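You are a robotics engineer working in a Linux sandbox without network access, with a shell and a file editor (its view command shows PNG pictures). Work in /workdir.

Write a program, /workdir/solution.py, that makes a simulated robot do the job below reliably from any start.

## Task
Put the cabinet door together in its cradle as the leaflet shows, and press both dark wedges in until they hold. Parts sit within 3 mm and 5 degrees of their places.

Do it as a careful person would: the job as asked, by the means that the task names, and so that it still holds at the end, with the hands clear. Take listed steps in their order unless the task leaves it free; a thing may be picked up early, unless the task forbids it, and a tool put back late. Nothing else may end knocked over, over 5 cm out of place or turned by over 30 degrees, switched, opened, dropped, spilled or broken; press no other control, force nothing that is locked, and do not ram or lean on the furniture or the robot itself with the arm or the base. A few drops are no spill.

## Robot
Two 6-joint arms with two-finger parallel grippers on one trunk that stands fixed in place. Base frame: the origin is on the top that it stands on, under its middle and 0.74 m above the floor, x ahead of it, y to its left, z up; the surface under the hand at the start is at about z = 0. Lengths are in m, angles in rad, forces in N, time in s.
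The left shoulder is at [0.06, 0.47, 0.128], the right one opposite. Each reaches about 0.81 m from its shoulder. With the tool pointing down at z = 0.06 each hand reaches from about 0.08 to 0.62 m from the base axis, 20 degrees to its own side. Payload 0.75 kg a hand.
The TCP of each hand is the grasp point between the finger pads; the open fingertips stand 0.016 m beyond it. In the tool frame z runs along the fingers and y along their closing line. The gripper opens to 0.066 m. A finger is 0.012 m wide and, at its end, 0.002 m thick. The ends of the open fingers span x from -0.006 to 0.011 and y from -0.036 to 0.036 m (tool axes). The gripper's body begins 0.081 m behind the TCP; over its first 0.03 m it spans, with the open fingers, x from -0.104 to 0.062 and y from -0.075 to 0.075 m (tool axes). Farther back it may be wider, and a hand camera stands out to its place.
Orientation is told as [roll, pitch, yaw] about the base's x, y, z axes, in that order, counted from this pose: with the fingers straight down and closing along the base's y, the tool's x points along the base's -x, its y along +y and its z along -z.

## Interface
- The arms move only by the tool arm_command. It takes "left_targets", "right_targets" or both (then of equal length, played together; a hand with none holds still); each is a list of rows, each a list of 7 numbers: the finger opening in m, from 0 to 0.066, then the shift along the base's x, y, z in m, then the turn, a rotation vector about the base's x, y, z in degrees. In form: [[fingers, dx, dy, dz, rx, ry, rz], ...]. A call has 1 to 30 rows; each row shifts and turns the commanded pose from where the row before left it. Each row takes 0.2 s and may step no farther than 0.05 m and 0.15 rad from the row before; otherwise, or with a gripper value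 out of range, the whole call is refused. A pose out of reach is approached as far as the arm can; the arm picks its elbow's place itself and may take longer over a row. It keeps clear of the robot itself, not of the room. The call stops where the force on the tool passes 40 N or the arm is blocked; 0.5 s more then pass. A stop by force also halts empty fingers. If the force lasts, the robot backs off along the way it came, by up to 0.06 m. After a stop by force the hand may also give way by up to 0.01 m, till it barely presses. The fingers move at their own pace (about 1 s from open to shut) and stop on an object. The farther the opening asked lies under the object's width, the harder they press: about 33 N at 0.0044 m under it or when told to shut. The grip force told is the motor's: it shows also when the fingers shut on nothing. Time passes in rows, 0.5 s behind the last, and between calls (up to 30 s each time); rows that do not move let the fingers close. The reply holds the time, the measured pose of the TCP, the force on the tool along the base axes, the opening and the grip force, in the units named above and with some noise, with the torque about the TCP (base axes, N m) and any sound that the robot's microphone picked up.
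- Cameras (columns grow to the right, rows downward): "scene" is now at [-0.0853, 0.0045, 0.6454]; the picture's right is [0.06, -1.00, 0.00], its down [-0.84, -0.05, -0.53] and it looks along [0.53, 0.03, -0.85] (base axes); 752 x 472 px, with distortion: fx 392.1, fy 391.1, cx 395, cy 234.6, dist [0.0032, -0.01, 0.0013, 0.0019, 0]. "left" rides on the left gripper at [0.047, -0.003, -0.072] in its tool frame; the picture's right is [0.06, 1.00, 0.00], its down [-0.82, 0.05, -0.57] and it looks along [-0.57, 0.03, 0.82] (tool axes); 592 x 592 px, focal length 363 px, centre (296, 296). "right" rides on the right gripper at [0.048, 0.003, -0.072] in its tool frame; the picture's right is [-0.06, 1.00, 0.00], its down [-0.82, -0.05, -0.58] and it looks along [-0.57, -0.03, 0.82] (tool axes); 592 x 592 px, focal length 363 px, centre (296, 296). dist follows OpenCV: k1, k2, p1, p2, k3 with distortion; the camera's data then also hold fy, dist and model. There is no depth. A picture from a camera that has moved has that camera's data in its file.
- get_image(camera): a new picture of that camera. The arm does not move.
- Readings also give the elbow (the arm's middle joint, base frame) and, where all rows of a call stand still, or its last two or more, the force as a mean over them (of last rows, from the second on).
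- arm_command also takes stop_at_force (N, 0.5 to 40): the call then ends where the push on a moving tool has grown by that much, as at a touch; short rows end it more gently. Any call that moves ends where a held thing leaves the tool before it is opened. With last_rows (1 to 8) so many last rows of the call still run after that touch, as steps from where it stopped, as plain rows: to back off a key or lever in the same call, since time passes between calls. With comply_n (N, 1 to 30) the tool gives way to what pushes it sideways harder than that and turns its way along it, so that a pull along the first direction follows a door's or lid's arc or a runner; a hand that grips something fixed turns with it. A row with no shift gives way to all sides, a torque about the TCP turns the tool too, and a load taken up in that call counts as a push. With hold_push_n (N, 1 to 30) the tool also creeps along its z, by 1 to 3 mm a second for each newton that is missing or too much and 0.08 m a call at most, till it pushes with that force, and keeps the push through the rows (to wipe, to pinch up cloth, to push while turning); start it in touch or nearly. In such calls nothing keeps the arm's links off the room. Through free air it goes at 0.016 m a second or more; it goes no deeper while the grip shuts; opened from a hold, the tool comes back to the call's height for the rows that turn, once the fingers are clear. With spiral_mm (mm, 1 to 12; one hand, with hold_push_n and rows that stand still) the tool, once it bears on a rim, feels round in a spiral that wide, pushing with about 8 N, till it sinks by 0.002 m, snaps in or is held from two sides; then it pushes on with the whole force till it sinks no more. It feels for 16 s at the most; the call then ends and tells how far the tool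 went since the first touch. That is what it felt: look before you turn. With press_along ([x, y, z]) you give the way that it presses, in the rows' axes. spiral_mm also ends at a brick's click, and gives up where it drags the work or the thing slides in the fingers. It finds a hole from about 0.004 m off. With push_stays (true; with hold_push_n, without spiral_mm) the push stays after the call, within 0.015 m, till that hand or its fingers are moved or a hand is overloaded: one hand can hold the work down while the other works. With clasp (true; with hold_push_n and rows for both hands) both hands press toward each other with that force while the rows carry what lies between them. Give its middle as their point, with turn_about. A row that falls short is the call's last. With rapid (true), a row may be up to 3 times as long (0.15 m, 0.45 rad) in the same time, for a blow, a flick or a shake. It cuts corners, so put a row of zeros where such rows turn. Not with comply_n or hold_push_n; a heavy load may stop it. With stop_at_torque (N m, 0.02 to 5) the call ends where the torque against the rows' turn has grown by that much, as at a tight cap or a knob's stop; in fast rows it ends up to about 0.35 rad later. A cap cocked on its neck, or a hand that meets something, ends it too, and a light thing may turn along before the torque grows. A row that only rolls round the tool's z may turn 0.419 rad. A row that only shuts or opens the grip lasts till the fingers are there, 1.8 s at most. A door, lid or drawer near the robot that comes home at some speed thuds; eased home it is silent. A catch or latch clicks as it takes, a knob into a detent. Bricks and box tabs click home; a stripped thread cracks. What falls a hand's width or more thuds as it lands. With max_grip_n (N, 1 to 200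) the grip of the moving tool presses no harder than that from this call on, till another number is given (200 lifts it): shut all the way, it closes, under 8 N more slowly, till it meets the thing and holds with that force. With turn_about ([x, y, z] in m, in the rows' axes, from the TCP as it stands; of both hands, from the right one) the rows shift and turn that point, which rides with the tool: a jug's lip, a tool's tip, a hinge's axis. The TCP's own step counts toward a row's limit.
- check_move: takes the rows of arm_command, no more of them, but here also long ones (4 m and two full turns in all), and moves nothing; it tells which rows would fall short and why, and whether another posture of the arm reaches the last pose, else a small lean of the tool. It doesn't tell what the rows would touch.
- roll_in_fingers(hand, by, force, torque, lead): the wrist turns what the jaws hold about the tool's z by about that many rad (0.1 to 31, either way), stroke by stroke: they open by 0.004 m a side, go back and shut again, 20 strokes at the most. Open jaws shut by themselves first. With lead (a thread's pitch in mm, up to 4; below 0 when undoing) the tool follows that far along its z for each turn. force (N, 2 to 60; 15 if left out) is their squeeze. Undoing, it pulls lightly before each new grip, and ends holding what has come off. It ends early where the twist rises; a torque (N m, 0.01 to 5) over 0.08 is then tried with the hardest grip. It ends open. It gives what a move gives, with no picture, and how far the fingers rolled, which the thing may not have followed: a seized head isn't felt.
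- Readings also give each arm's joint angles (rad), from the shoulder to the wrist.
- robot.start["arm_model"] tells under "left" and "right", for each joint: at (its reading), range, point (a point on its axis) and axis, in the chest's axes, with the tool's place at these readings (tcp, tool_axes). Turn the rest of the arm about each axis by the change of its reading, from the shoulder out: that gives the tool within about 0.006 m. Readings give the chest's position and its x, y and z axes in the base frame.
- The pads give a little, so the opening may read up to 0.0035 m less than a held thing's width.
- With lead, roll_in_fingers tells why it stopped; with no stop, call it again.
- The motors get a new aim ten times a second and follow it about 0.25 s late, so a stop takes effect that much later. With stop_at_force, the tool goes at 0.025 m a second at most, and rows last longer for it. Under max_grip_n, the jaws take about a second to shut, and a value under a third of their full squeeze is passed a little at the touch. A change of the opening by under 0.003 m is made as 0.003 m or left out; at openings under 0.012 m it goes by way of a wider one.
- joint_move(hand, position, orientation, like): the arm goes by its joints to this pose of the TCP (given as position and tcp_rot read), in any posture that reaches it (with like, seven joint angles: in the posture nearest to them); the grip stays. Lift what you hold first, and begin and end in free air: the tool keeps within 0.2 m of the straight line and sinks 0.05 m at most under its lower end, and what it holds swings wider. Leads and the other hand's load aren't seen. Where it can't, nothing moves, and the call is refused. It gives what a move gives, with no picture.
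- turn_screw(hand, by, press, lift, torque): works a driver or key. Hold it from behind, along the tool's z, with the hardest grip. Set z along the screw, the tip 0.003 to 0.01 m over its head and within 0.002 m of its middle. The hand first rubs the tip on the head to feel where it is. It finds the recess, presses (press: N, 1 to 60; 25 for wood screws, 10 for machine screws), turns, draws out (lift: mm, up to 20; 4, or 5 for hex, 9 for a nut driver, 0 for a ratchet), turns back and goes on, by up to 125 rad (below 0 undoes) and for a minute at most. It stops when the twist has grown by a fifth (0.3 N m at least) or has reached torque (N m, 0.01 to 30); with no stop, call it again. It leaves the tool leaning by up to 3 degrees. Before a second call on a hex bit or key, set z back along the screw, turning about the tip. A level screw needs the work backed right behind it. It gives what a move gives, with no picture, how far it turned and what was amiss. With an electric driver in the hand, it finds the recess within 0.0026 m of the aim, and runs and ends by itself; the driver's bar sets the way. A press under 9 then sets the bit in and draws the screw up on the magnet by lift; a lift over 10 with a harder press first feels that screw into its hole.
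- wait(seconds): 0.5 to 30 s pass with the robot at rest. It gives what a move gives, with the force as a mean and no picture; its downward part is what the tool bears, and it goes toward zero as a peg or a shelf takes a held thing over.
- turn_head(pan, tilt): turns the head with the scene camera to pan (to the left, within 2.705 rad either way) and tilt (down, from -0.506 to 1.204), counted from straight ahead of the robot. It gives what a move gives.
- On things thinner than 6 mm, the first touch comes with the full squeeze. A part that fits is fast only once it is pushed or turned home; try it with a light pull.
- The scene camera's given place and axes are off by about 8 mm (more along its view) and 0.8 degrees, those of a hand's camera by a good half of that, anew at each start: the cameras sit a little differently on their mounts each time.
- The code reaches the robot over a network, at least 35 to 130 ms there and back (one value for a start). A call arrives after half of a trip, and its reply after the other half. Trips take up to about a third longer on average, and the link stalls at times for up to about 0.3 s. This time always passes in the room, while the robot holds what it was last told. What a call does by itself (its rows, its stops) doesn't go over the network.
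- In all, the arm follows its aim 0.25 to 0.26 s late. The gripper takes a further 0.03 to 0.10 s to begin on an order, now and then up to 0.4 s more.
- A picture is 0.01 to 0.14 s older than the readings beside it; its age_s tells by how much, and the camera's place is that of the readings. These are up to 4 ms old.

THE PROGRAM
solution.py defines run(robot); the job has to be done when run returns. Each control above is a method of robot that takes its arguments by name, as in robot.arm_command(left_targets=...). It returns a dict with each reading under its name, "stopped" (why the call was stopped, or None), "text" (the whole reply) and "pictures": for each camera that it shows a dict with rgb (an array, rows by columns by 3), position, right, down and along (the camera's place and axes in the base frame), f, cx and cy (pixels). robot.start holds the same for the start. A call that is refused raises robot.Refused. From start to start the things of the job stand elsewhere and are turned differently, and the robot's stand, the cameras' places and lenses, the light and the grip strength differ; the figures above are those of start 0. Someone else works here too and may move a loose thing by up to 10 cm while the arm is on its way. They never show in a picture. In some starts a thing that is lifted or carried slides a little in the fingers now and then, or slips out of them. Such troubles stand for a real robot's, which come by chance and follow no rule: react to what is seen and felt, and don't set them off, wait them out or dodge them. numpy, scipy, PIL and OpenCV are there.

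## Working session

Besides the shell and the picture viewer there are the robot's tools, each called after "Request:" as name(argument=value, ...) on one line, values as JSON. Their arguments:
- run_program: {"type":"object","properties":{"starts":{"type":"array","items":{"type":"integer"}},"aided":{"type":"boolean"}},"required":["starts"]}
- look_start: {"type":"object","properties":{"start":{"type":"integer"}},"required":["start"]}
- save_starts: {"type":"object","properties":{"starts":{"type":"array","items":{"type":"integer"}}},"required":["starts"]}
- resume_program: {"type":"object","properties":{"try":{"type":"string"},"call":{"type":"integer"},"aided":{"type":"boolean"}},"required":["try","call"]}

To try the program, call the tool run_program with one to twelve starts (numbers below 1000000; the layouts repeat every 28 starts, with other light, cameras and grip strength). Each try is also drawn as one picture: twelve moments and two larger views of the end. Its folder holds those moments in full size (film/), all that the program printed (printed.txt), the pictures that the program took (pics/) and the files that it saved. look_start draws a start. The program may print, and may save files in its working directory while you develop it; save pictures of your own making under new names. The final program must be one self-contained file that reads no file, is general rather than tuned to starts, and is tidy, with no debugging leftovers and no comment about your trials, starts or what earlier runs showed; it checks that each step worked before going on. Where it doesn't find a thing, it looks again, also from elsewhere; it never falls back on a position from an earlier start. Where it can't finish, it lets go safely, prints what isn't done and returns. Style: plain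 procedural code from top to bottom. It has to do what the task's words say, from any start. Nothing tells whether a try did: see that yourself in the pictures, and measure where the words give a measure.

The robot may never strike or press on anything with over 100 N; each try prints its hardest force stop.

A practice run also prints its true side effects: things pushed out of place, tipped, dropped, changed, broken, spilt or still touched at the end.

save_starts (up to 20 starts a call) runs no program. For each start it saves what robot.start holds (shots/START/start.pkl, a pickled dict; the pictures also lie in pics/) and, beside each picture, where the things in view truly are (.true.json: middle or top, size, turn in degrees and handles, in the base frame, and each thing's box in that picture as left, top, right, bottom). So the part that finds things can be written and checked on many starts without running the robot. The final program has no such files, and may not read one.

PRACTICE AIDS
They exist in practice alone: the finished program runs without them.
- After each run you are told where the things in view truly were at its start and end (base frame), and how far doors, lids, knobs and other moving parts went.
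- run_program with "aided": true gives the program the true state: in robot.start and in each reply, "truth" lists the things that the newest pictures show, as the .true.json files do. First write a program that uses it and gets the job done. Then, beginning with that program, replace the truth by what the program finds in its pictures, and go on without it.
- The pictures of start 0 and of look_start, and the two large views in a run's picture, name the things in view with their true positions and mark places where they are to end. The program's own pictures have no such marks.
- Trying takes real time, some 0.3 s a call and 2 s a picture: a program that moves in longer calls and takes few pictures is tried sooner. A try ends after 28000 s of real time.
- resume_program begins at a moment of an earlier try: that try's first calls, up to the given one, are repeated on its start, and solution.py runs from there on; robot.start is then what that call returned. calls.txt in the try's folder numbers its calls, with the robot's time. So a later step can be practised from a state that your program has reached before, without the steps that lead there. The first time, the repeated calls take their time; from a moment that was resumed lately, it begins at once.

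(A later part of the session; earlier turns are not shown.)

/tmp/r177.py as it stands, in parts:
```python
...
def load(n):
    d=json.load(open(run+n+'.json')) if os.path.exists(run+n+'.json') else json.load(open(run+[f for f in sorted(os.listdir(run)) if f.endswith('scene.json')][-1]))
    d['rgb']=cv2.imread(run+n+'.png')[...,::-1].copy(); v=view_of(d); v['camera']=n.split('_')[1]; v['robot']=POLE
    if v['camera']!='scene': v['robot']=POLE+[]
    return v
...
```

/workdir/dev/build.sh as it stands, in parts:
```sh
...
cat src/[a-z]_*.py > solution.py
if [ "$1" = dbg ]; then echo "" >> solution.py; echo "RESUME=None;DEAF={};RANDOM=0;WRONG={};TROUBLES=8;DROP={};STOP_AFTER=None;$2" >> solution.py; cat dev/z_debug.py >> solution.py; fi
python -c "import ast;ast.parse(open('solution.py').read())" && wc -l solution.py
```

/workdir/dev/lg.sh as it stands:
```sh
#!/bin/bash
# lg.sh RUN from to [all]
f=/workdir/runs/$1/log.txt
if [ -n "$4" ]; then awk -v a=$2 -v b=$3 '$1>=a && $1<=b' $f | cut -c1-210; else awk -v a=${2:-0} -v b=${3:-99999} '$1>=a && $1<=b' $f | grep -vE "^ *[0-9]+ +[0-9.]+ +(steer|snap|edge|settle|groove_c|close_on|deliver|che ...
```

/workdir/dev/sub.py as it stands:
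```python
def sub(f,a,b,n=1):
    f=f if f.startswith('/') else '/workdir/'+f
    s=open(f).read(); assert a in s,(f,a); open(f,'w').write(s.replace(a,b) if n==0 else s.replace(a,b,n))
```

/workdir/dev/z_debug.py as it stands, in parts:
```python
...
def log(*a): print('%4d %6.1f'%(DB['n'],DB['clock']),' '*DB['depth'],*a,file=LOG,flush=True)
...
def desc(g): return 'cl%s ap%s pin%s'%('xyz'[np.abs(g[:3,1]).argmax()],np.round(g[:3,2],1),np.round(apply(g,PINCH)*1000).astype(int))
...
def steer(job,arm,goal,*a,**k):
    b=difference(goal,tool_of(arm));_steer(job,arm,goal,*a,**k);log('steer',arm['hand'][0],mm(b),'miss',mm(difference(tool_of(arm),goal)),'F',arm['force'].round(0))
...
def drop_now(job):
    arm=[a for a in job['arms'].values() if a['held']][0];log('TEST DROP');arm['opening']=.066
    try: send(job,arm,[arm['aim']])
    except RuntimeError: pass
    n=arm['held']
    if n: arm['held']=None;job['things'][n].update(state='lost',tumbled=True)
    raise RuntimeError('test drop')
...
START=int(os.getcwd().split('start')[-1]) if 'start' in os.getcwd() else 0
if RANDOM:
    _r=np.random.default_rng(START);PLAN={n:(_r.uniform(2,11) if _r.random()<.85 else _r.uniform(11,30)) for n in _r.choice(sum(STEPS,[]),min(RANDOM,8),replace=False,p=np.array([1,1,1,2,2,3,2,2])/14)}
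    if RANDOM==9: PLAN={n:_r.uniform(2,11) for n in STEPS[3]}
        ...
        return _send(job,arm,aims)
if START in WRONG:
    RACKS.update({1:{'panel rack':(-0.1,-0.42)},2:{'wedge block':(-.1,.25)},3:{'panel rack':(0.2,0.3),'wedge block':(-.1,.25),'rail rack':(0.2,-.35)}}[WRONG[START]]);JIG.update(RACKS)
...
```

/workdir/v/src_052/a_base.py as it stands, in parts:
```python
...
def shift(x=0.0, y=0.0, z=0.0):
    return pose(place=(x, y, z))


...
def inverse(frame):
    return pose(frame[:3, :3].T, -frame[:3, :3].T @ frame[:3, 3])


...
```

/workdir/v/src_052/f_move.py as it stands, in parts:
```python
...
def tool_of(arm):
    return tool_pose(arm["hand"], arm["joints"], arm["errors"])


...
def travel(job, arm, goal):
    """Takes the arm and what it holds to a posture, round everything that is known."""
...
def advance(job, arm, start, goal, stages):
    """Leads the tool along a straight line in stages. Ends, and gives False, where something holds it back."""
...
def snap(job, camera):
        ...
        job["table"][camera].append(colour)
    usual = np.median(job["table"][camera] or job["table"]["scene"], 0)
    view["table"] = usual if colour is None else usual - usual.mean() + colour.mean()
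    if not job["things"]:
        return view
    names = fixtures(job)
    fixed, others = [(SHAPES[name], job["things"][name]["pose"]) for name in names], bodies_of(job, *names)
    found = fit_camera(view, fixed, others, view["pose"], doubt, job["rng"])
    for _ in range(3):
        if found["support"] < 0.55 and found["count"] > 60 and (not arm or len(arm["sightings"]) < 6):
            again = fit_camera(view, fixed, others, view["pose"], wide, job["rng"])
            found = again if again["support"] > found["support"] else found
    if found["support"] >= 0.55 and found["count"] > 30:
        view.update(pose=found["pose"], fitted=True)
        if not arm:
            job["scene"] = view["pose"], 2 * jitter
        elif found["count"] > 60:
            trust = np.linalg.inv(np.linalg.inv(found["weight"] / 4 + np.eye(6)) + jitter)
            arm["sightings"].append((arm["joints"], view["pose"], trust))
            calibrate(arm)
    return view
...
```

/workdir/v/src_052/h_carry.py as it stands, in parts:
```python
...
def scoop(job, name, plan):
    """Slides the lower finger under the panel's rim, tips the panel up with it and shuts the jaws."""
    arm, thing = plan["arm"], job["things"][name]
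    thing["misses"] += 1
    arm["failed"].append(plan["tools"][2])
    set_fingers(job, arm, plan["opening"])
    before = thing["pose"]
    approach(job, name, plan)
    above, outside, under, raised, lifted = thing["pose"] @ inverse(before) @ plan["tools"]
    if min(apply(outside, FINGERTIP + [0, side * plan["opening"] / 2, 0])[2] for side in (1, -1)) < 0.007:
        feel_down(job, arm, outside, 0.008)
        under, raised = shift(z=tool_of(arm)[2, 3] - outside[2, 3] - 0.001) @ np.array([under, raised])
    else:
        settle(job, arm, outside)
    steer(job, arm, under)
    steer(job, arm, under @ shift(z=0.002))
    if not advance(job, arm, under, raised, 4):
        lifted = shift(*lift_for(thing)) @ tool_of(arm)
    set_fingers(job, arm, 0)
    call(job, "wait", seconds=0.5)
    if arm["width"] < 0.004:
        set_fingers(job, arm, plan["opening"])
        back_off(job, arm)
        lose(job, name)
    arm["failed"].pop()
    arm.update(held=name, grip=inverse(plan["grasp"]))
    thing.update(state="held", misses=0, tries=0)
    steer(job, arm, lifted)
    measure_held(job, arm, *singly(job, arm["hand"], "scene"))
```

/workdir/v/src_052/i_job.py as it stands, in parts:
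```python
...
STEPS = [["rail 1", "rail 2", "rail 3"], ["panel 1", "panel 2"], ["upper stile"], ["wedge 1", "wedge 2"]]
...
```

```bash
cd /workdir && for s in 286 290; do n=$(grep -m1 "no free way" runs/052_start$s/log.txt | awk '{print $1}'); echo == $s $n; dev/lg.sh 052_start$s $((n-22)) $((n+25)) | cut -c1-180; done; for f in runs/052*/log.txt; do grep -A1 tell_sides $f | awk '{$1="";$2="";print}' | paste - - - | sed -E 's/ +/ /g' | cut -c1-110; done
```

```text
== 286 439
419 refit panel 2 1 418:s0.75 w0.31 n50 419:s0.58 w0.30 n59 moved [0.6 -0.7 0.3|0.0 0.2 -0.0] seat [163.2 -28.4 -105.1|-70.7 72.4 66.0]
419 feel_down 
423 -> [428.53 -61.45  31.74]
432 refit panel 2 1 431:s0.92 w0.58 n45 432:s0.72 w0.37 n44 moved [-0.3 0.8 -4.0|3.5 -1.1 2.8] seat [158.2 -38.1 -56.4|-47.3 46.0 81.1]
432 hand_over to right clx ap[-0.   0.3  1. ] pin[  0   0 -14]
439 refit panel 2 1 438:s0.91 w0.66 n43 439:s0.84 w0.47 n83 moved [-0.6 1.2 -1.0|1.4 0.1 -0.8] seat [-35.2 77.1 304.6|-17.7 63.7 92.6]
439 TROUBLE no free way for the right arm
439 hand_over to right clx ap[ 0.  -0.3  1. ] pin[  0   0 -14]
443 refit panel 2 1 442:s0.92 w0.59 n57 443:s0.78 w0.49 n61 moved [2.9 2.2 -2.7|3.0 -1.6 1.7] seat [99.9 179.4 266.2|-25.0 49.6 138.2]
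450 refit panel 2 1 450:s0.61 w0.45 n28 moved [-1.1 0.2 -0.6|-0.1 0.0 0.3] seat [98.2 180.3 265.7|-25.2 49.8 138.6]
457 -> width 0.0154
462 refit panel 2 1 461:s0.83 w0.56 n49 462:s0.71 w0.40 n31 moved [-0.5 0.0 0.7|0.3 -0.6 0.4] seat [98.5 182.1 263.4|-25.8 49.7 138.7]
464 put panel 2 right seat [ 263.09 -102.86  116.  ] cost 0.0
== 290 556
549 refit panel 1 1 548:s0.88 w0.65 n78 549:s0.78 w0.40 n66 moved [1.3 12.2 -7.6|-1.1 0.2 1.4] seat [-57.1 -221.8 20.9|-41.1 82.9 -6.4]
549 hand_over to left clx ap[ 0.  0. -1.] pin[ 0 10  0]
556 refit panel 1 1 555:s0.70 w0.62 n7 556:s0.57 w0.59 n18 moved [2.0 -0.6 0.6|-0.0 0.7 -1.2] seat [139.0 -42.7 323.6|-34.2 -148.9 -36.8]
556 TROUBLE no free way for the left arm
556 hand_over to left clx ap[ 0. -0. -1.] pin[  0 -10   0]
560 refit panel 1 1 559:s0.40 w0.57 n2 560:s0.59 w0.46 n34 moved [-0.1 0.1 -0.0|-0.1 0.0 0.2] seat [111.4 4.7 313.1|12.1 -73.0 -50.2]
567 refit panel 1 1 567:s0.80 w0.57 n51 moved [-0.3 -0.6 0.4|-0.2 0.5 -0.2] seat [110.9 4.7 312.7|11.5 -72.6 -50.1]
577 -> width 0.0156
 tell_sides_apart clx ap[ 0. 0.3 -1. ] pin[ 0 -11 12]	 -> clx ap[ 0. 0.3 -1. ] pin[ 0 -11 12]	 
 tell_sides_apart clx ap[-0.1 -0.3 -1. ] pin[-3 9 29]	 -> clx ap[ 0. -1. 0.3] pin[ 0 22 -2]	 
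 tell_sides_apart clx ap[ 0. -0.3 -1. ] pin[ 1 -1 29]	 -> clx ap[ 0. -0.3 -1. ] pin[ 1 -1 29]	
 tell_sides_apart clx ap[ 0. 0.3 -1. ] pin[ 0 -11 15]	 -> clx ap[ 0. 0.3 -1. ] pin[ 0 -11 15]	 
 tell_sides_apart clx ap[ 0. -0.2 -1. ] pin[ 1 10 14]	 -> clx ap[ 0. -0.2 -1. ] pin[ 1 10 14]	
 tell_sides_apart clx ap[-0. 0.3 -1. ] pin[-1 1 14]	 -> clx ap[-0. 0.3 -1. ] pin[-1 1 14]	 
 tell_sides_apart clx ap[-0. -0.3 -1. ] pin[ 0 10 28]	 -> clx ap[-0. -0.3 -1. ] pin[ 0 10 28]	
 tell_sides_apart clx ap[ 0. 0.3 -1. ] pin[ 0 1 14]	 -> clx ap[ 0. 0.3 -1. ] pin[ 0 1 14]	 
 tell_sides_apart clx ap[-0. -0.3 -1. ] pin[ 1 21 29]	 -> clx ap[-0. -0.3 -1. ] pin[ 1 21 29]	
 tell_sides_apart clx ap[ 0. -0.3 -1. ] pin[ 0 0 16]	 -> clx ap[ 0. -0.3 -1. ] pin[ 0 0 16]	 
 tell_sides_apart clx ap[-0. 0.5 -0.9] pin[-1 10 27]	 -> clx ap[-0. 0.5 -0.9] pin[-1 10 27]	
 tell_sides_apart clx ap[ 0. 0.3 -1. ] pin[-1 1 16]	 -> clx ap[ 0. 0.3 -1. ] pin[-1 1 16]	 
 tell_sides_apart clx ap[-0. 0.3 -1. ] pin[-1 1 15]	 -> clx ap[-0. 0.3 -1. ] pin[-1 1 15]	 
 tell_sides_apart clx ap[ 0. -0.3 -1. ] pin[ 0 -1 14]	 -> clx ap[ 0. -0.3 -1. ] pin[ 0 -1 14]	
 tell_sides_apart clx ap[ 0. 0. -1.] pin[ 0 9 -2]	 -> clx ap[ 0. 0. -1.] pin[ 0 9 -2]	 
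 tell_sides_apart clx ap[-0. 0.5 -0.9] pin[ 0 -21 29]	 -> clx ap[-0. 0.5 -0.9] pin[ 0 -21 29]	
 tell_sides_apart clx ap[-0. 0.3 -1. ] pin[-1 2 12]	 -> clx ap[-0. 0.3 -1. ] pin[-1 2 12]	 
 tell_sides_apart clx ap[ 0. -0. -1.] pin[ 0 22 0]	 -> clx ap[ 0. -0. -1.] pin[ 0 22 0]	
 tell_sides_apart clx ap[ 0. -0.3 -1. ] pin[ 0 -1 15]	 -> clx ap[ 0. -0.3 -1. ] pin[ 0 -1 15]	 
 tell_sides_apart clx ap[-0. 0.5 -0.9] pin[ 0 12 27]	 -> clx ap[-0. 0.5 -0.9] pin[ 0 12 27]	
 tell_sides_apart clx ap[ 0. 0.3 -1. ] pin[-1 1 15]	 -> clx ap[ 0. 0.3 -1. ] pin[-1 1 15]	 
 tell_sides_apart clx ap[ 0. -0. -1.] pin[ 0 -11 1]	 -> clx ap[ 0. -0. -1.] pin[ 0 -11 1]	
 tell_sides_apart clx ap[ 0. 0.5 -0.9] pin[-1 10 27]	 -> clx ap[ 0. 0.5 -0.9] pin[-1 10 27]	 
 tell_sides_apart clx ap[-0. -0.3 -1. ] pin[ 0 0 14]	 -> clx ap[-0. -0.3 -1. ] pin[ 0 0 14]	
 tell_sides_apart clx ap[ 0. 0.3 -1. ] pin[ 0 1 14]	 -> clx ap[ 0. 0.3 -1. ] pin[ 0 1 14]	 
 tell_sides_apart clx ap[-0. -0.3 -1. ] pin[ 0 19 29]	 -> clx ap[-0. -0.3 -1. ] pin[ 0 19 29]	
```

```bash
cd /workdir && export OMP_NUM_THREADS=1 OPENBLAS_NUM_THREADS=1 && dev/lg.sh 052_start283 582 700 | cut -c1-170 | head -40; python - <<'E'
exec(open('/workdir/dev/lib.py').read())
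L=pickle.load(open('/workdir/runs/052_start283/log.pkl','rb'))
for n,k,a,r,aims in L['calls']:
    if 509<=n<=513 or 533<=n<=535 or 557<=n<=559:
        print(n,k,np.round(np.array(r['right_position'])*1000,1),r['right_contact_force'],r['right_joint angles'],r['right_width'],np.round(np.array(a.get('right_targets',[[0]*7]))[:,1:4]*1000,1).tolist())
E
python dev/ov.py 052_start283 all 502 503 526 550 -raw
```

```text
583 -> [  43.45 -125.6    29.28]
584 STOPPED arm_command stopped in row 3 (right hand): the force on the tool passed its limit at 40 N (the readings are from after the stop); the commanded pose is now th
584 TROUBLE a move was stopped: stopped in row 3 (right hand): the force on the tool passed its limit at 40 N (the readings are from after the stop); the commanded pose i
591 take_one ['panel 2']
591 scoop panel 2 right clx ap[0. 1. 0.] pin[  0 -62   2] cost 2.0 open 0.035
599 refit panel 2 1 598:s0.49 w0.18 n48 599:s0.78 w0.38 n99 moved [-0.3 -0.1 0.0|-0.0 -0.0 -0.0] seat [-189.8 -141.9 -108.2|35.4 84.9 -35.2]
599 feel_down 
607 -> [  40.13 -130.41   14.7 ]
608 STOPPED arm_command stopped in row 3 (right hand): the force on the tool passed its limit at 40 N (the readings are from after the stop); the commanded pose is now th
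608 TROUBLE a move was stopped: stopped in row 3 (right hand): the force on the tool passed its limit at 40 N (the readings are from after the stop); the commanded pose i
615 take_one ['panel 2']
615 drag panel 2
619 feel_down 
627 -> [ 85.48 -80.56  14.41]
649 recall panel 2
649 -> loose
651 take_one ['panel 2']
651 scoop panel 2 left clx ap[0. 0. 1.] pin[  0  -2 -69] cost 0.2 open 0.066
659 refit panel 2 1 658:s0.72 w0.20 n62 659:s0.70 w0.30 n89 moved [0.0 0.3 0.0|-0.2 0.2 -0.1] seat [-290.4 -237.1 -108.5|38.4 83.9 -38.3]
659 feel_down 
668 -> [ -57.76 -129.72   29.99]
677 refit panel 2 1 676:s0.89 w0.65 n82 677:s0.88 w0.38 n83 moved [-0.6 0.9 -0.4|0.6 1.7 -0.5] seat [-279.7 -243.2 -54.6|51.3 112.7 -29.3]
677 hand_over to right clx ap[0. 1. 0.] pin[0 0 0]
687 refit panel 2 1 686:s0.25 w0.58 n1 687:s0.88 w0.45 n21 moved [-0.3 0.6 -3.1|0.7 1.3 -0.2] seat [28.7 -180.7 211.9|-26.7 93.8 -77.9]
692 refit panel 2 1 692:s0.94 w0.58 n98 moved [0.8 0.9 -2.8|1.9 2.9 1.4] seat [29.2 -180.1 207.2|-28.6 96.8 -74.9]
509 arm_command [  39.  -145.4   45.5] [0.4, -1.0, 1.0] [2.208, 0.232, 0.0, 2.44, -1.388, 1.115, 1.065] 0.066 [[-2.3, 3.3, -4.0]]
510 arm_command [  38.5 -144.9   43.3] [-1.4, -10.0, 12.4] [2.211, 0.246, 0.0, 2.436, -1.391, 1.121, 1.082] 0.065 [[-0.4, 1.0, -5.0]]
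511 arm_command [  38.4 -144.8   43. ] [-4.2, -10.9, 18.5] [2.213, 0.25, 0.0, 2.438, -1.4, 1.124, 1.091] 0.0643 [[3.6, -4.6, -6.0]]
512 arm_command [  38.6 -133.8   43.7] [-0.5, 1.9, 1.1] [2.185, 0.251, 0.0, 2.428, -1.447, 1.096, 1.065] 0.0657 [[2.4, 9.5, 6.1], [5.9, 5.4, -0.3], [5.9, 5.4, -0.3]]
513 arm_command [  38.9 -135.3   77.3] [0.5, -0.2, -2.2] [2.187, 0.131, 0.0, 2.416, -1.37, 1.121, 0.932] 0.066 [[-2.5, 4.2, 19.4], [0.2, -0.6, 9.6], [0.1, -0.6, 9.6]]
533 arm_command [  44.5 -151.8   43.8] [1.5, -5.7, 6.9] [2.21, 0.23, 0.0, 2.475, -1.414, 1.119, -2.039] 0.0654 [[-6.1, 4.1, -3.9]]
534 arm_command [  44.4 -151.6   43.1] [-1.0, -13.8, 17.3] [2.211, 0.234, 0.0, 2.473, -1.414, 1.121, -2.028] 0.0643 [[2.3, 0.2, -4.5]]
535 arm_command [  46.6 -141.1   44.3] [1.2, 0.5, -0.2] [2.176, 0.23, 0.0, 2.464, -1.459, 1.093, -2.053] 0.066 [[8.6, 6.8, 2.6], [7.3, 6.6, -0.2], [7.3, 6.6, -0.2]]
557 arm_command [  35.9 -149.3   30. ] [0.6, -2.7, 8.8] [2.204, 0.25, 0.0, 2.443, -1.367, 1.056, 1.077] 0.034 [[-4.5, 1.4, -3.8]]
558 arm_command [  35.6 -149.4   29.6] [1.6, -13.7, 19.2] [2.206, 0.255, 0.0, 2.44, -1.363, 1.063, 1.079] 0.0331 [[-2.8, 3.0, -3.3]]
559 arm_command [  36.1 -135.3   30.3] [0.0, 1.0, 0.9] [2.169, 0.255, 0.0, 2.431, -1.433, 1.025, 1.065] 0.0347 [[9.6, 5.6, 4.6], [5.2, 5.7, -0.3], [5.2, 5.7, -0.3]]
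```

View /workdir/v/a.png

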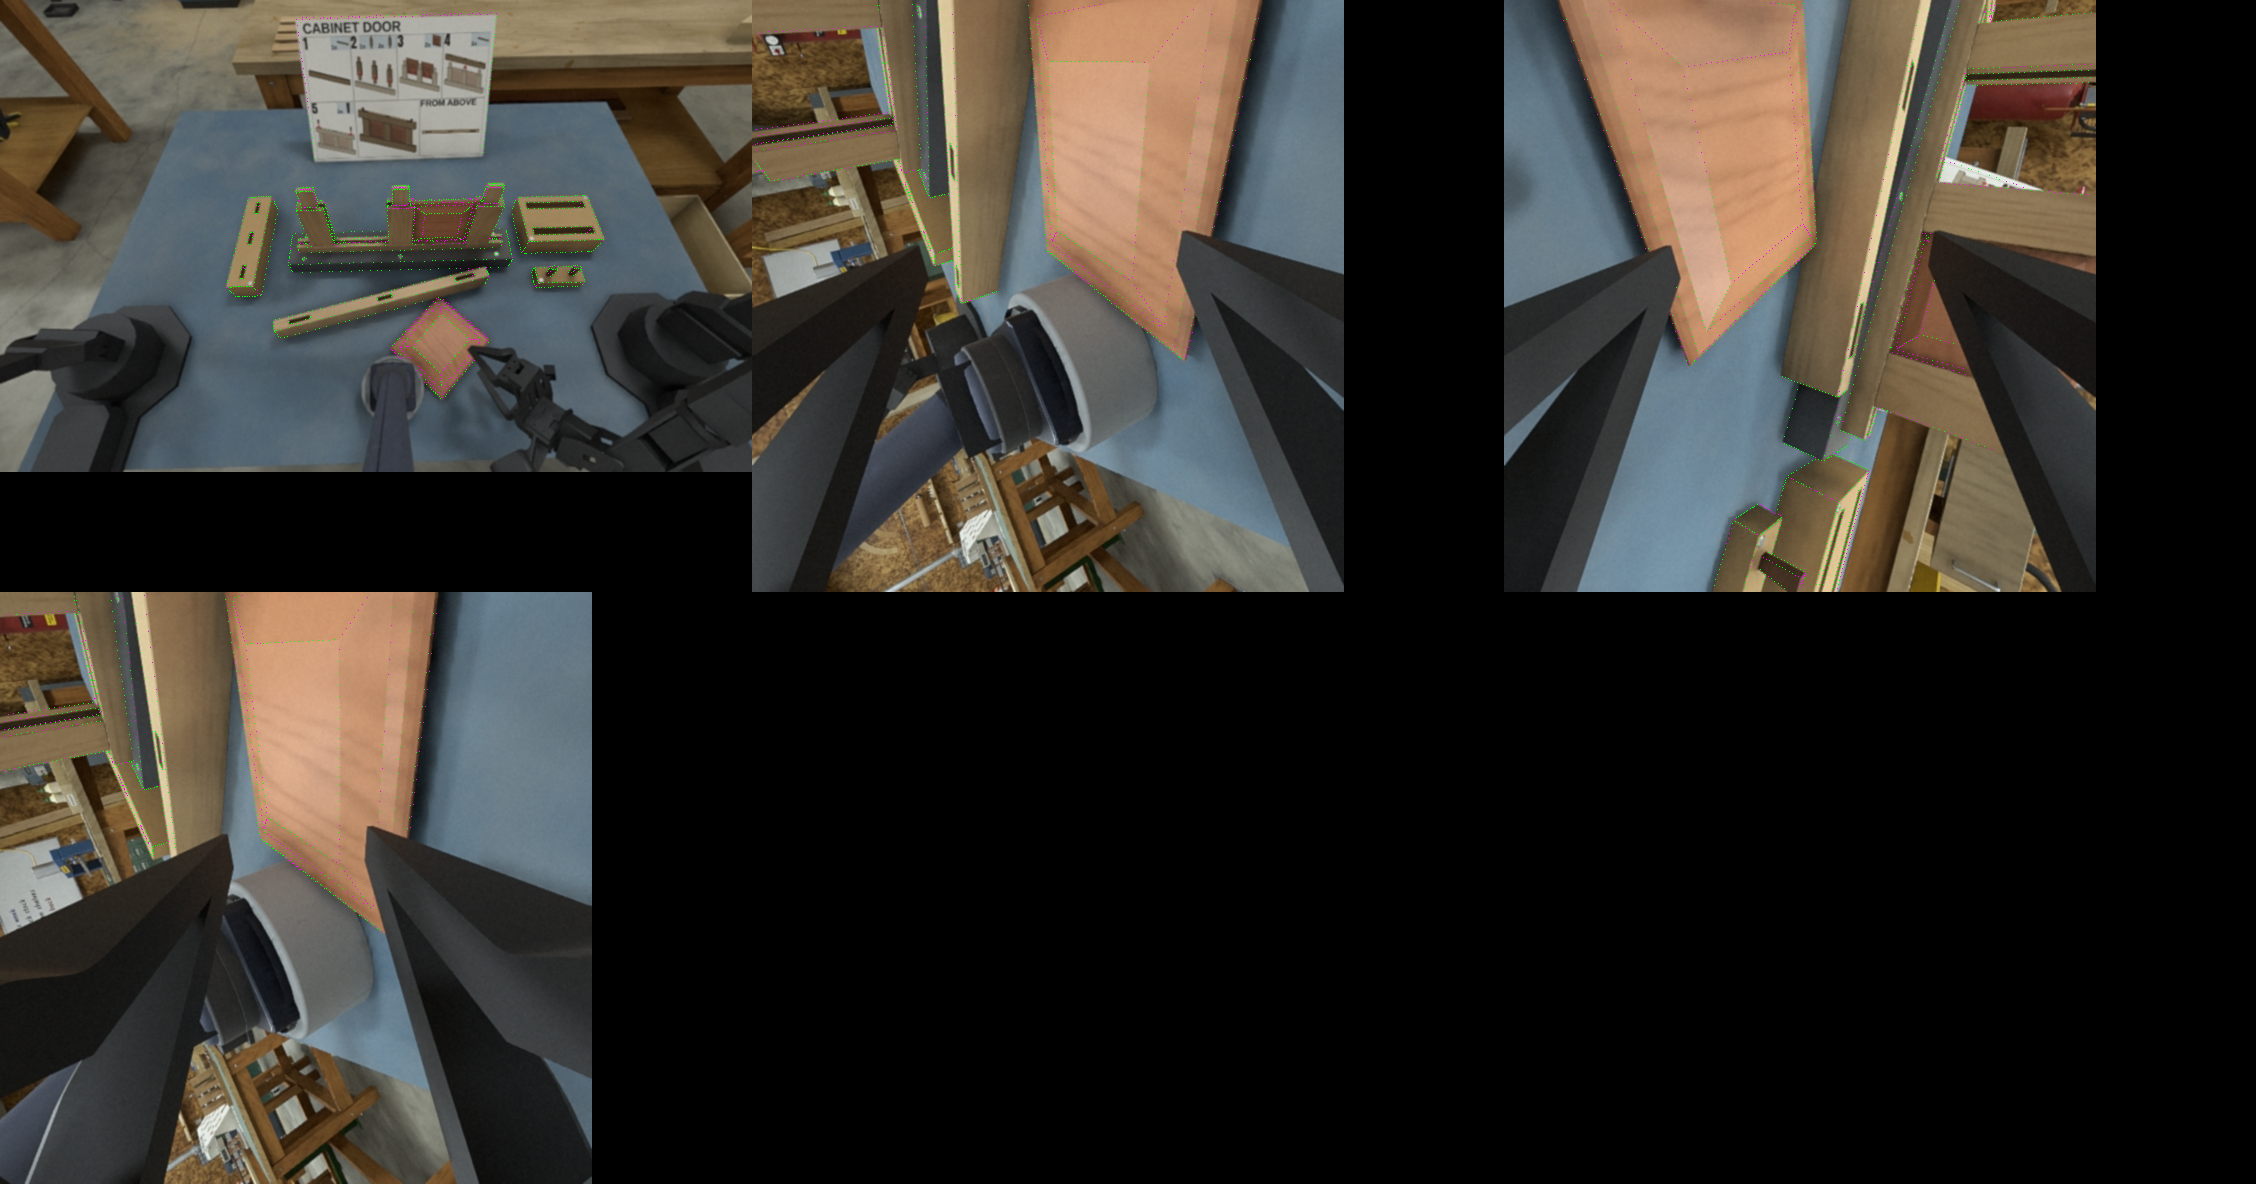

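```bash
cd /workdir && python - <<'E'
import glob,re
for f in sorted(glob.glob('runs/04[4-8]_*/log.txt')+glob.glob('runs/05*/log.txt')):
    L=open(f).read().split('\n')
    for i,l in enumerate(L):
        if ' scoop panel' in l:
            d=len(l[11:])-len(l[11:].lstrip());out=[];res='';felt=''
            for m in L[i+1:i+60]:
                dd=len(m[11:])-len(m[11:].lstrip())
                if 'STOPPED' in m or 'TROUBLE' in m: res=m[11:60].strip();break
                if dd<=d: break
                if 'feel_down' in m: felt='felt'
                if dd==d+1 and ' steer ' in m: out.append(re.sub(r'\|[^\]]*\]',']',m[11:].strip())[8:])
                if dd==d+1 and '->' in m: res='ok'
            print(f[5:17],l.split()[0],felt,res,'||',' ; '.join(re.sub(r' +',' ',o) for o in out[:2]))
E
```

```text
048_start236 398  ok || [1.1 22.8 4.9] miss [0.1 -0.4 0.8] F [ 1. -1. -2.] ; [0.9 2.2 -1.0] miss [0.1 -0.2 0.8] F [ 0. -1. 1.]
048_start237 495 felt ok || [10.5 26.7 -1.0] miss [7.3 -14.2 1.2] F [-2. -4. 4.] ; [-6.6 15.9 -2.2] miss [6.5 -13.1 2.0] F [-4. -5. 7.]
048_start237 552  ok || [0.1 22.7 -0.1] miss [1.5 -2.1 -0.2] F [-1. -2. 0.] ; [-1.2 3.9 -0.7] miss [0.5 -0.7 -0.3] F [-2. -2. 1.]
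048_start241 424  STOPPED arm_command stopped in row 5 (right h || [-26.7 0.1 -53.4] miss [0.9 0.7 1.2] F [4. 0. 0.] ; [-0.8 -0.7 -3.2] miss [-0.0 1.2 -0.3] F [-3. -0. 4.]
048_start241 442  STOPPED arm_command stopped in row 1 (right h || [-26.0 0.2 -54.2] miss [0.6 1.1 2.8] F [2. 2. 0.] ; [-0.5 -1.1 -4.8] miss [-1.0 1.4 0.5] F [0. 1. 1.]
048_start241 462  ok || [-23.7 -1.5 -53.8] miss [0.9 -0.9 1.3] F [3. 1. 1.] ; [-0.7 0.9 -3.3] miss [0.0 0.4 0.7] F [-2. 0. 3.]
048_start243 501 felt ok || [-8.1 58.7 -1.1] miss [6.4 -1.0 1.2] F [-0. -8. 10.] ; [-6.3 2.8 -2.1] miss [5.7 -0.9 1.3] F [ 1. -7. 9.]
048_start245 484 felt ok || [8.9 22.0 -1.0] miss [3.9 -7.4 1.1] F [-5. -6. 5.] ; [-3.2 8.9 -2.0] miss [2.0 -2.6 2.3] F [-1. -3. 2.]
048_start246 597 felt ok || [-11.4 21.2 -1.0] miss [3.0 -7.6 1.6] F [ 3. -2. 1.] ; [-3.8 9.1 -2.6] miss [2.9 -4.4 2.5] F [-4. -4. 4.]
051_start272 574 felt ok || [-16.8 -24.3 -1.0] miss [10.9 8.3 1.6] F [5. 1. 0.] ; [-11.9 -9.8 -2.6] miss [7.4 5.9 2.1] F [6. 2. 8.]
051_start272 695  ok || [-13.7 -25.8 2.6] miss [-1.3 1.0 -1.0] F [-0. 0. -1.] ; [0.3 -2.5 0.2] miss [1.3 0.6 1.0] F [-2. 4. 0.]
051_start272 1098 felt ok || [1.3 -28.7 -1.0] miss [11.4 9.9 1.2] F [-2. 7. 7.] ; [-11.3 -11.7 -2.1] miss [11.4 6.1 2.4] F [-2. 6. 5.]
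052_start283 497 felt STOPPED arm_command stopped in row 3 (right h || 
052_start283 519 felt STOPPED arm_command stopped in row 3 (right h || 
052_start283 542 felt STOPPED arm_command stopped in row 3 (right h || 
052_start283 566 felt STOPPED arm_command stopped in row 3 (right h || 
052_start283 591 felt STOPPED arm_command stopped in row 3 (right h || 
052_start283 651 felt ok || [15.9 -16.4 -1.0] miss [-13.3 1.6 1.3] F [1. 5. 2.] ; [14.5 -2.9 -2.3] miss [-12.3 1.5 2.0] F [0. 6. 5.]
052_start284 519 felt ok || [-1.6 23.5 -1.0] miss [1.7 -8.2 1.7] F [ 3. -4. 1.] ; [-1.8 10.0 -2.6] miss [1.6 -4.5 2.4] F [ 1. -4. 6.]
052_start284 564 felt ok || [-0.8 -28.4 -1.0] miss [12.3 10.1 1.1] F [-3. 7. 6.] ; [-12.2 -11.8 -2.1] miss [10.0 8.0 1.9] F [-2. 8. 5.]
052_start286 414 felt ok || [-1.1 -22.6 0.4] miss [10.5 7.0 -0.2] F [-4. 7. 5.] ; [-10.6 -8.8 -0.6] miss [7.9 4.8 0.7] F [-2. 4. 3.]
052_start286 526 felt ok || [-4.3 29.3 -1.0] miss [4.6 -7.9 1.9] F [ 3. -5. 4.] ; [-4.8 9.7 -2.9] miss [3.5 -6.1 2.3] F [ 2. -5. 7.]
052_start289 390  TROUBLE the panel is not where it was || [60.2 -0.3 -1.3] miss [-1.2 -0.7 -0.9] F [-1. -1. 1.] ; [3.2 0.8 0.9] miss [0.6 0.2 -0.2] F [-1. -0. -2.]
052_start289 437  ok || [-0.8 38.8 -9.4] miss [-1.6 1.6 -2.1] F [-3. 0. 1.] ; [1.6 0.3 1.3] miss [0.8 0.2 -0.2] F [-2. 0. 1.]
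052_start289 556 felt ok || [2.3 -40.2 -1.0] miss [-0.3 0.1 1.0] F [-1. 6. 2.] ; [0.6 -1.7 -2.1] miss [0.1 0.5 1.9] F [-2. 3. 11.]
052_start290 524  ok || [-13.9 37.7 0.7] miss [-2.0 -8.4 -2.0] F [ -7. -23. 8.] ; [1.4 10.0 1.1] miss [-2.6 -9.0 -2.2] F [-15. -32. 19.]
052_start292 446  ok || [-2.2 -41.5 -0.3] miss [-1.4 -0.2 0.1] F [-3. 3. 0.] ; [1.1 -1.6 -1.0] miss [1.0 0.0 -0.3] F [-3. 3. 0.]
```

```bash
cd /workdir; python - <<'E'
exec(open('/workdir/dev/sub.py').read())
sub('src/h_carry.py','''outside[2, 3] - 0.001) @ np.array([under, raised])''','''outside[2, 3] + 0.001) @ np.array([under, raised])''')
sub('src/h_carry.py','''    steer(job, arm, under)
    steer(job, arm, under @ shift(z=0.002))
''','''    for _ in range(3):
        if advance(job, arm, tool_of(arm), under @ shift(z=0.002), 3):
            break
        under = shift(z=0.001) @ under      # the fingertip may be sticking on the table
''')
sub('dev/z_debug.py',"""if START in WRONG:""","""if RANDOM==7:
    STEPS[:]=[STEPS[1]];PLAN={};_scoop,_pick2,_take=scoop,pick,take_one;in_the_way=lambda job:False
    def again(name): DB['drop']=(name,DB['clock']+_r.uniform(0,5));DB['drops']=DB.get('drops',0)+1
    def scoop(job,name,plan):
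        _scoop(job,name,plan);log('SCOOPED',desc(plan['grasp']),'is',desc(inverse(plan['arm']['grip'])));again(name)
        if DB['drops']>4: raise Done
    def pick(job,name,plan):
        _pick2(job,name,plan);again(name)
        if DB['drops']>4: raise Done
    def take_one(job,names): return _take(job,names[:1])
    def put(job,arm,plan): travel(job,arm,plan['joints'][-1]);drop_now(job)
if START in WRONG:""")
sub('dev/z_debug.py',"""min(RANDOM,8),replace""","""min(RANDOM,8),replace""")
E
sed -n '/^def scoop/,$p' src/h_carry.py; dev/build.sh dbg "TROUBLES=12;RANDOM=7"
```

```text
def scoop(job, name, plan):
    """Slides the lower finger under the panel's rim, tips the panel up with it and shuts the jaws."""
    arm, thing = plan["arm"], job["things"][name]
    thing["misses"] += 1
    arm["failed"].append(plan["tools"][2])
    set_fingers(job, arm, plan["opening"])
    before = thing["pose"]
    approach(job, name, plan)
    above, outside, under, raised, lifted = thing["pose"] @ inverse(before) @ plan["tools"]
    if min(apply(outside, FINGERTIP + [0, side * plan["opening"] / 2, 0])[2] for side in (1, -1)) < 0.007:
        feel_down(job, arm, outside, 0.008)
        under, raised = shift(z=tool_of(arm)[2, 3] - outside[2, 3] + 0.001) @ np.array([under, raised])
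    else:
        settle(job, arm, outside)
    for _ in range(3):
        if advance(job, arm, tool_of(arm), under @ shift(z=0.002), 3):
            break
        under = shift(z=0.001) @ under      # the fingertip may be sticking on the table
    if not advance(job, arm, under, raised, 4):
        lifted = shift(*lift_for(thing)) @ tool_of(arm)
    set_fingers(job, arm, 0)
    call(job, "wait", seconds=0.5)
    if arm["width"] < 0.004:
        set_fingers(job, arm, plan["opening"])
        back_off(job, arm)
        lose(job, name)
    arm["failed"].pop()
    arm.update(held=name, grip=inverse(plan["grasp"]))
    thing.update(state="held", misses=0, tries=0)
    steer(job, arm, lifted)
    measure_held(job, arm, *singly(job, arm["hand"], "scene"))
2824 solution.py
```

Request:
run_program(starts=[281,282,283,284,286,287,288,290], aided=true)

```text
start 281: the program ran to its end; ended at 349 s after 305 calls; force stops 0; side effects: door panel0 is still touched; picture: runs/053_start281/film.png
truly, at the start (base frame, m): upper stile middle [0.483, -0.077, 0.023], turned 104.0 degrees; end rail middle [0.159, 0.121, 0.01], turned 34.0 degrees; middle rail middle [0.33, 0.458, 0.01], turned 66.0 degrees; end rail middle [0.477, 0.244, 0.01], turned 161.0 degrees; raised panel middle [0.334, -0.3, 0.074], turned -90.0 degrees; raised panel middle [0.398, -0.3, 0.074], turned -90.0 degrees; dark wedge middle [0.25, -0.258, 0.028], turned -90.0 degrees; dark wedge middle [0.25, -0.302, 0.028], turned -90.0 degrees; lower stile middle [0.315, 0.03, 0.035], turned -90.0 degrees; door leaflet middle [0.675, 0.024, 0.133], turned -85.0 degrees
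truly, at the end (base frame, m): upper stile middle [0.483, -0.077, 0.023], turned 104.0 degrees; end rail middle [0.159, 0.121, 0.01], turned 34.0 degrees; middle rail middle [0.33, 0.458, 0.01], turned 66.0 degrees; end rail middle [0.477, 0.244, 0.01], turned 161.0 degrees; raised panel middle [0.32, -0.426, 0.096], turned 90.0 degrees; raised panel middle [0.398, -0.299, 0.074], turned -90.0 degrees; dark wedge middle [0.25, -0.258, 0.028], turned -90.0 degrees; dark wedge middle [0.25, -0.3, 0.028], turned -90.0 degrees
Trouble: test drop.
Trouble: test drop.
Trouble: test drop.
Trouble: test drop.
Trouble: the panel is not where it was.
calls 305 clock 349 real 321 cpu 47

start 282: the program ran to its end; ended at 1689 s after 1013 calls; force stops 0; side effects: none; picture: runs/053_start282/film.png
truly, at the start (base frame, m): upper stile middle [0.195, -0.024, 0.023], turned 69.0 degrees; end rail middle [0.4, 0.162, 0.01], turned 160.0 degrees; middle rail middle [0.472, 0.24, 0.01], turned 9.0 degrees; end rail middle [0.16, 0.282, 0.01], turned 57.0 degrees; raised panel middle [0.334, -0.3, 0.074], turned -90.0 degrees; raised panel middle [0.398, -0.3, 0.074], turned -90.0 degrees; dark wedge middle [0.25, -0.258, 0.028], turned -90.0 degrees; dark wedge middle [0.25, -0.302, 0.028], turned -90.0 degrees; lower stile middle [0.315, 0.03, 0.035], turned -90.0 degrees; door leaflet middle [0.664, -0.02, 0.133], turned -85.0 degrees
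truly, at the end (base frame, m): upper stile middle [0.195, -0.024, 0.023], turned 69.0 degrees; end rail middle [0.4, 0.162, 0.01], turned 160.0 degrees; middle rail middle [0.472, 0.24, 0.01], turned 9.0 degrees; end rail middle [0.16, 0.282, 0.01], turned 57.0 degrees; raised panel middle [0.741, -0.229, 0.01], turned 56.0 degrees; raised panel middle [0.398, -0.3, 0.074], turned -90.0 degrees; dark wedge middle [0.25, -0.258, 0.028], turned -90.0 degrees; dark wedge middle [0.25, -0.302, 0.028], turned -90.0 degrees
Trouble: test drop.
Trouble: test drop.
Trouble: test drop.
Trouble: test drop.
Trouble: the panel can't be found.
Trouble: the panel can't be found.
Trouble: the panel can't be found.
Trouble: the panel can't be found.
Trouble: the panel can't be found.
Trouble: the panel can't be found.
Trouble: the panel can't be found.
Trouble: the panel can't be found.
stop: the panel can't be found
calls 1011 clock 1689 real 1805 cpu 535

start 283: the program ran to its end; ended at 1393 s after 877 calls; force stops 0; side effects: none; picture: runs/053_start283/film.png
truly, at the start (base frame, m): upper stile middle [0.153, 0.011, 0.023], turned 104.0 degrees; end rail middle [0.428, 0.005, 0.01], turned 103.0 degrees; middle rail middle [0.317, 0.14, 0.032], turned -134.0 degrees; end rail middle [0.392, 0.118, 0.01], turned 46.0 degrees; raised panel middle [0.284, -0.35, 0.074], turned -90.0 degrees; raised panel middle [0.348, -0.35, 0.074], turned -90.0 degrees; dark wedge middle [0.2, -0.308, 0.028], turned -90.0 degrees; dark wedge middle [0.2, -0.352, 0.028], turned -90.0 degrees; lower stile middle [0.265, -0.02, 0.035], turned -90.0 degrees; door leaflet middle [0.629, -0.025, 0.133], turned -89.0 degrees
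truly, at the end (base frame, m): upper stile middle [0.153, 0.011, 0.023], turned 104.0 degrees; end rail middle [0.428, 0.005, 0.01], turned 103.0 degrees; middle rail middle [0.317, 0.14, 0.032], turned -134.0 degrees; end rail middle [0.392, 0.118, 0.01], turned 46.0 degrees; raised panel middle [0.431, -0.91, -0.675], turned -139.0 degrees; raised panel middle [0.348, -0.35, 0.074], turned -90.0 degrees; dark wedge middle [0.2, -0.308, 0.028], turned -90.0 degrees; dark wedge middle [0.2, -0.352, 0.028], turned -90.0 degrees
Trouble: test drop.
Trouble: test drop.
Trouble: test drop.
Trouble: the panel can't be found.
Trouble: the panel can't be found.
Trouble: the panel can't be found.
Trouble: the panel can't be found.
Trouble: the panel can't be found.
Trouble: the panel can't be found.
Trouble: the panel can't be found.
Trouble: the panel can't be found.
Trouble: the panel can't be found.
stop: the panel can't be found
calls 877 clock 1392 real 1492 cpu 382

start 284: the program ran to its end; ended at 1551 s after 944 calls; force stops 0; side effects: door panel0 on the floor; picture: runs/053_start284/film.png
truly, at the start (base frame, m): upper stile middle [0.179, 0.075, 0.023], turned 84.0 degrees; end rail middle [0.451, 0.088, 0.01], turned 142.0 degrees; middle rail middle [0.439, 0.183, 0.01], turned 137.0 degrees; end rail middle [0.418, 0.121, 0.03], turned -11.0 degrees; raised panel middle [0.334, -0.35, 0.074], turned -90.0 degrees; raised panel middle [0.398, -0.35, 0.074], turned -90.0 degrees; dark wedge middle [0.25, -0.308, 0.028], turned -90.0 degrees; dark wedge middle [0.25, -0.352, 0.028], turned -90.0 degrees; lower stile middle [0.315, -0.02, 0.035], turned -90.0 degrees; door leaflet middle [0.655, -0.042, 0.133], turned -88.0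 degrees
truly, at the end (base frame, m): upper stile middle [0.179, 0.075, 0.023], turned 84.0 degrees; end rail middle [0.451, 0.088, 0.01], turned 142.0 degrees; middle rail middle [0.439, 0.183, 0.01], turned 137.0 degrees; end rail middle [0.418, 0.121, 0.03], turned -11.0 degrees; raised panel middle [0.398, -0.35, 0.074], turned -90.0 degrees; dark wedge middle [0.25, -0.308, 0.028], turned -90.0 degrees; dark wedge middle [0.251, -0.35, 0.028], turned -90.0 degrees
Trouble: test drop.
Trouble: test drop.
Trouble: the panel can't be found.
Trouble: test drop.
Trouble: the panel can't be found.
Trouble: the panel can't be found.
Trouble: the panel can't be found.
Trouble: the panel can't be found.
Trouble: the panel can't be found.
Trouble: the panel can't be found.
Trouble: the panel can't be found.
Trouble: the panel can't be found.
stop: the panel can't be found
calls 944 clock 1551 real 1623 cpu 398

start 286: the program ran to its end; ended at 352 s after 291 calls; force stops 0; side effects: door panel0 is still touched; door panel0 was dropped, not set down; picture: runs/053_start286/film.png
truly, at the start (base frame, m): upper stile middle [0.164, -0.016, 0.023], turned -86.0 degrees; end rail middle [0.446, 0.212, 0.01], turned 148.0 degrees; middle rail middle [0.279, 0.386, 0.01], turned 71.0 degrees; end rail middle [0.419, 0.056, 0.01], turned -50.0 degrees; raised panel middle [0.284, -0.35, 0.074], turned -90.0 degrees; raised panel middle [0.348, -0.35, 0.074], turned -90.0 degrees; dark wedge middle [0.2, -0.308, 0.028], turned -90.0 degrees; dark wedge middle [0.2, -0.352, 0.028], turned -90.0 degrees; lower stile middle [0.265, -0.02, 0.035], turned -90.0 degrees; door leaflet middle [0.645, -0.035, 0.133], turned -90.0 degrees
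truly, at the end (base frame, m): upper stile middle [0.164, -0.016, 0.023], turned -86.0 degrees; end rail middle [0.446, 0.212, 0.01], turned 148.0 degrees; middle rail middle [0.279, 0.386, 0.01], turned 71.0 degrees; end rail middle [0.412, 0.054, 0.01], turned -47.0 degrees; raised panel middle [0.489, -0.072, 0.089], turned -176.0 degrees; raised panel middle [0.348, -0.351, 0.074], turned -90.0 degrees; dark wedge middle [0.2, -0.308, 0.028], turned -90.0 degrees; dark wedge middle [0.2, -0.352, 0.028], turned -90.0 degrees; door leaflet middle [0.652, -0.035, 0.133], turned -89.0 degrees; lower stile middle [0.265, -0.02, 0.035], turned -90.0 degrees; oak bending strip middle [0.83, 0.1, 0.124], turned 91.0 degrees
Trouble: test drop.
Trouble: test drop.
Trouble: test drop.
Trouble: test drop.
calls 291 clock 352 real 333 cpu 57

start 287: the program ran to its end; ended at 966 s after 742 calls; force stops 0; side effects: door panel0 was dropped, not set down; picture: runs/053_start287/film.png
truly, at the start (base frame, m): upper stile middle [0.088, 0.009, 0.023], turned -85.0 degrees; end rail middle [0.444, 0.182, 0.01], turned -65.0 degrees; middle rail middle [0.253, 0.361, 0.01], turned -83.0 degrees; end rail middle [0.336, 0.23, 0.01], turned 89.0 degrees; raised panel middle [0.234, -0.35, 0.074], turned -90.0 degrees; raised panel middle [0.298, -0.35, 0.074], turned -90.0 degrees; dark wedge middle [0.15, -0.308, 0.028], turned -90.0 degrees; dark wedge middle [0.15, -0.352, 0.028], turned -90.0 degrees; lower stile middle [0.215, -0.02, 0.035], turned -90.0 degrees; door leaflet middle [0.527, -0.146, 0.133], turned -73.0 degrees; oak bending strip middle [0.78, 0.1, 0.124], turned 91.0 degrees
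truly, at the end (base frame, m): upper stile middle [0.061, 0.009, 0.023], turned -93.0 degrees; end rail middle [0.444, 0.182, 0.01], turned -65.0 degrees; middle rail middle [0.253, 0.361, 0.01], turned -83.0 degrees; end rail middle [0.336, 0.23, 0.01], turned 89.0 degrees; raised panel middle [0.335, -0.182, 0.008], turned 155.0 degrees; raised panel middle [0.298, -0.35, 0.074], turned -90.0 degrees; dark wedge middle [0.15, -0.308, 0.028], turned -90.0 degrees; dark wedge middle [0.15, -0.352, 0.028], turned -90.0 degrees
Trouble: test drop.
Trouble: test drop.
Trouble: the panel is not where it was.
Trouble: test drop.
Trouble: test drop.
Trouble: the panel lies where the fingers can't take it.
Trouble: the panel lies where the fingers can't take it.
Trouble: the panel lies where the fingers can't take it.
Trouble: the panel lies where the fingers can't take it.
Trouble: the panel lies where the fingers can't take it.
Trouble: the panel lies where the fingers can't take it.
Trouble: the panel lies where the fingers can't take it.
stop: the panel lies where the fingers can't take it
calls 742 clock 966 real 896 cpu 160

start 288: the program ran to its end; ended at 992 s after 668 calls; force stops 0; side effects: door panel0 on the floor; door panel0 was dropped, not set down; picture: runs/053_start288/film.png
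truly, at the start (base frame, m): upper stile middle [0.375, -0.099, 0.023], turned -103.0 degrees; end rail middle [0.039, 0.219, 0.01], turned 125.0 degrees; middle rail middle [0.394, 0.434, 0.01], turned 105.0 degrees; end rail middle [0.401, 0.211, 0.01], turned -148.0 degrees; raised panel middle [0.234, -0.3, 0.074], turned -90.0 degrees; raised panel middle [0.298, -0.3, 0.074], turned -90.0 degrees; dark wedge middle [0.15, -0.258, 0.028], turned -90.0 degrees; dark wedge middle [0.15, -0.302, 0.028], turned -90.0 degrees; lower stile middle [0.215, 0.03, 0.035], turned -90.0 degrees; door leaflet middle [0.586, 0.042, 0.133], turned -90.0 degrees
truly, at the end (base frame, m): upper stile middle [0.402, -0.105, 0.01], turned -103.0 degrees; end rail middle [0.039, 0.219, 0.01], turned 125.0 degrees; middle rail middle [0.394, 0.434, 0.01], turned 105.0 degrees; end rail middle [0.401, 0.211, 0.01], turned -148.0 degrees; raised panel middle [0.298, -0.3, 0.074], turned -90.0 degrees; dark wedge middle [0.15, -0.258, 0.028], turned -90.0 degrees; dark wedge middle [0.15, -0.302, 0.028], turned -90.0 degrees
Trouble: test drop.
Trouble: test drop.
Trouble: the fingers did not get hold of the panel.
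Trouble: test drop.
Trouble: the panel is not where it was.
Trouble: the panel is not where it was.
Trouble: the panel has shifted.
Trouble: the panel is not where it was.
Trouble: the panel can't be found.
Trouble: the panel is not where it was.
Trouble: the panel can't be found.
Trouble: the panel can't be found.
stop: the panel can't be found
calls 666 clock 992 real 948 cpu 206

start 290: the program ran to its end; ended at 432 s after 328 calls; force stops 0; side effects: door panel0 is still touched; picture: runs/053_start290/film.png
truly, at the start (base frame, m): upper stile middle [0.133, 0.105, 0.023], turned -95.0 degrees; end rail middle [0.405, 0.165, 0.023], turned -44.0 degrees; middle rail middle [0.415, 0.284, 0.01], turned 152.0 degrees; end rail middle [0.392, 0.097, 0.01], turned 48.0 degrees; raised panel middle [0.234, -0.3, 0.074], turned -90.0 degrees; raised panel middle [0.298, -0.3, 0.074], turned -90.0 degrees; dark wedge middle [0.15, -0.258, 0.028], turned -90.0 degrees; dark wedge middle [0.15, -0.302, 0.028], turned -90.0 degrees; lower stile middle [0.215, 0.03, 0.035], turned -90.0 degrees; door leaflet middle [0.584, 0.03, 0.133], turned -90.0 degrees
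truly, at the end (base frame, m): upper stile middle [0.133, 0.105, 0.023], turned -95.0 degrees; end rail middle [0.405, 0.166, 0.023], turned -44.0 degrees; middle rail middle [0.415, 0.284, 0.01], turned 152.0 degrees; end rail middle [0.394, 0.099, 0.01], turned 50.0 degrees; raised panel middle [0.345, -0.104, 0.093], turned 41.0 degrees; raised panel middle [0.298, -0.3, 0.074], turned -90.0 degrees; dark wedge middle [0.15, -0.258, 0.028], turned -90.0 degrees; dark wedge middle [0.15, -0.302, 0.028], turned -90.0 degrees; lower stile middle [0.215, 0.03, 0.035], turned -90.0 degrees; door leaflet middle [0.59, 0.031, 0.133], turned -89.0 degrees
Trouble: test drop.
Trouble: test drop.
Trouble: test drop.
Trouble: test drop.
calls 328 clock 431 real 452 cpu 103
```

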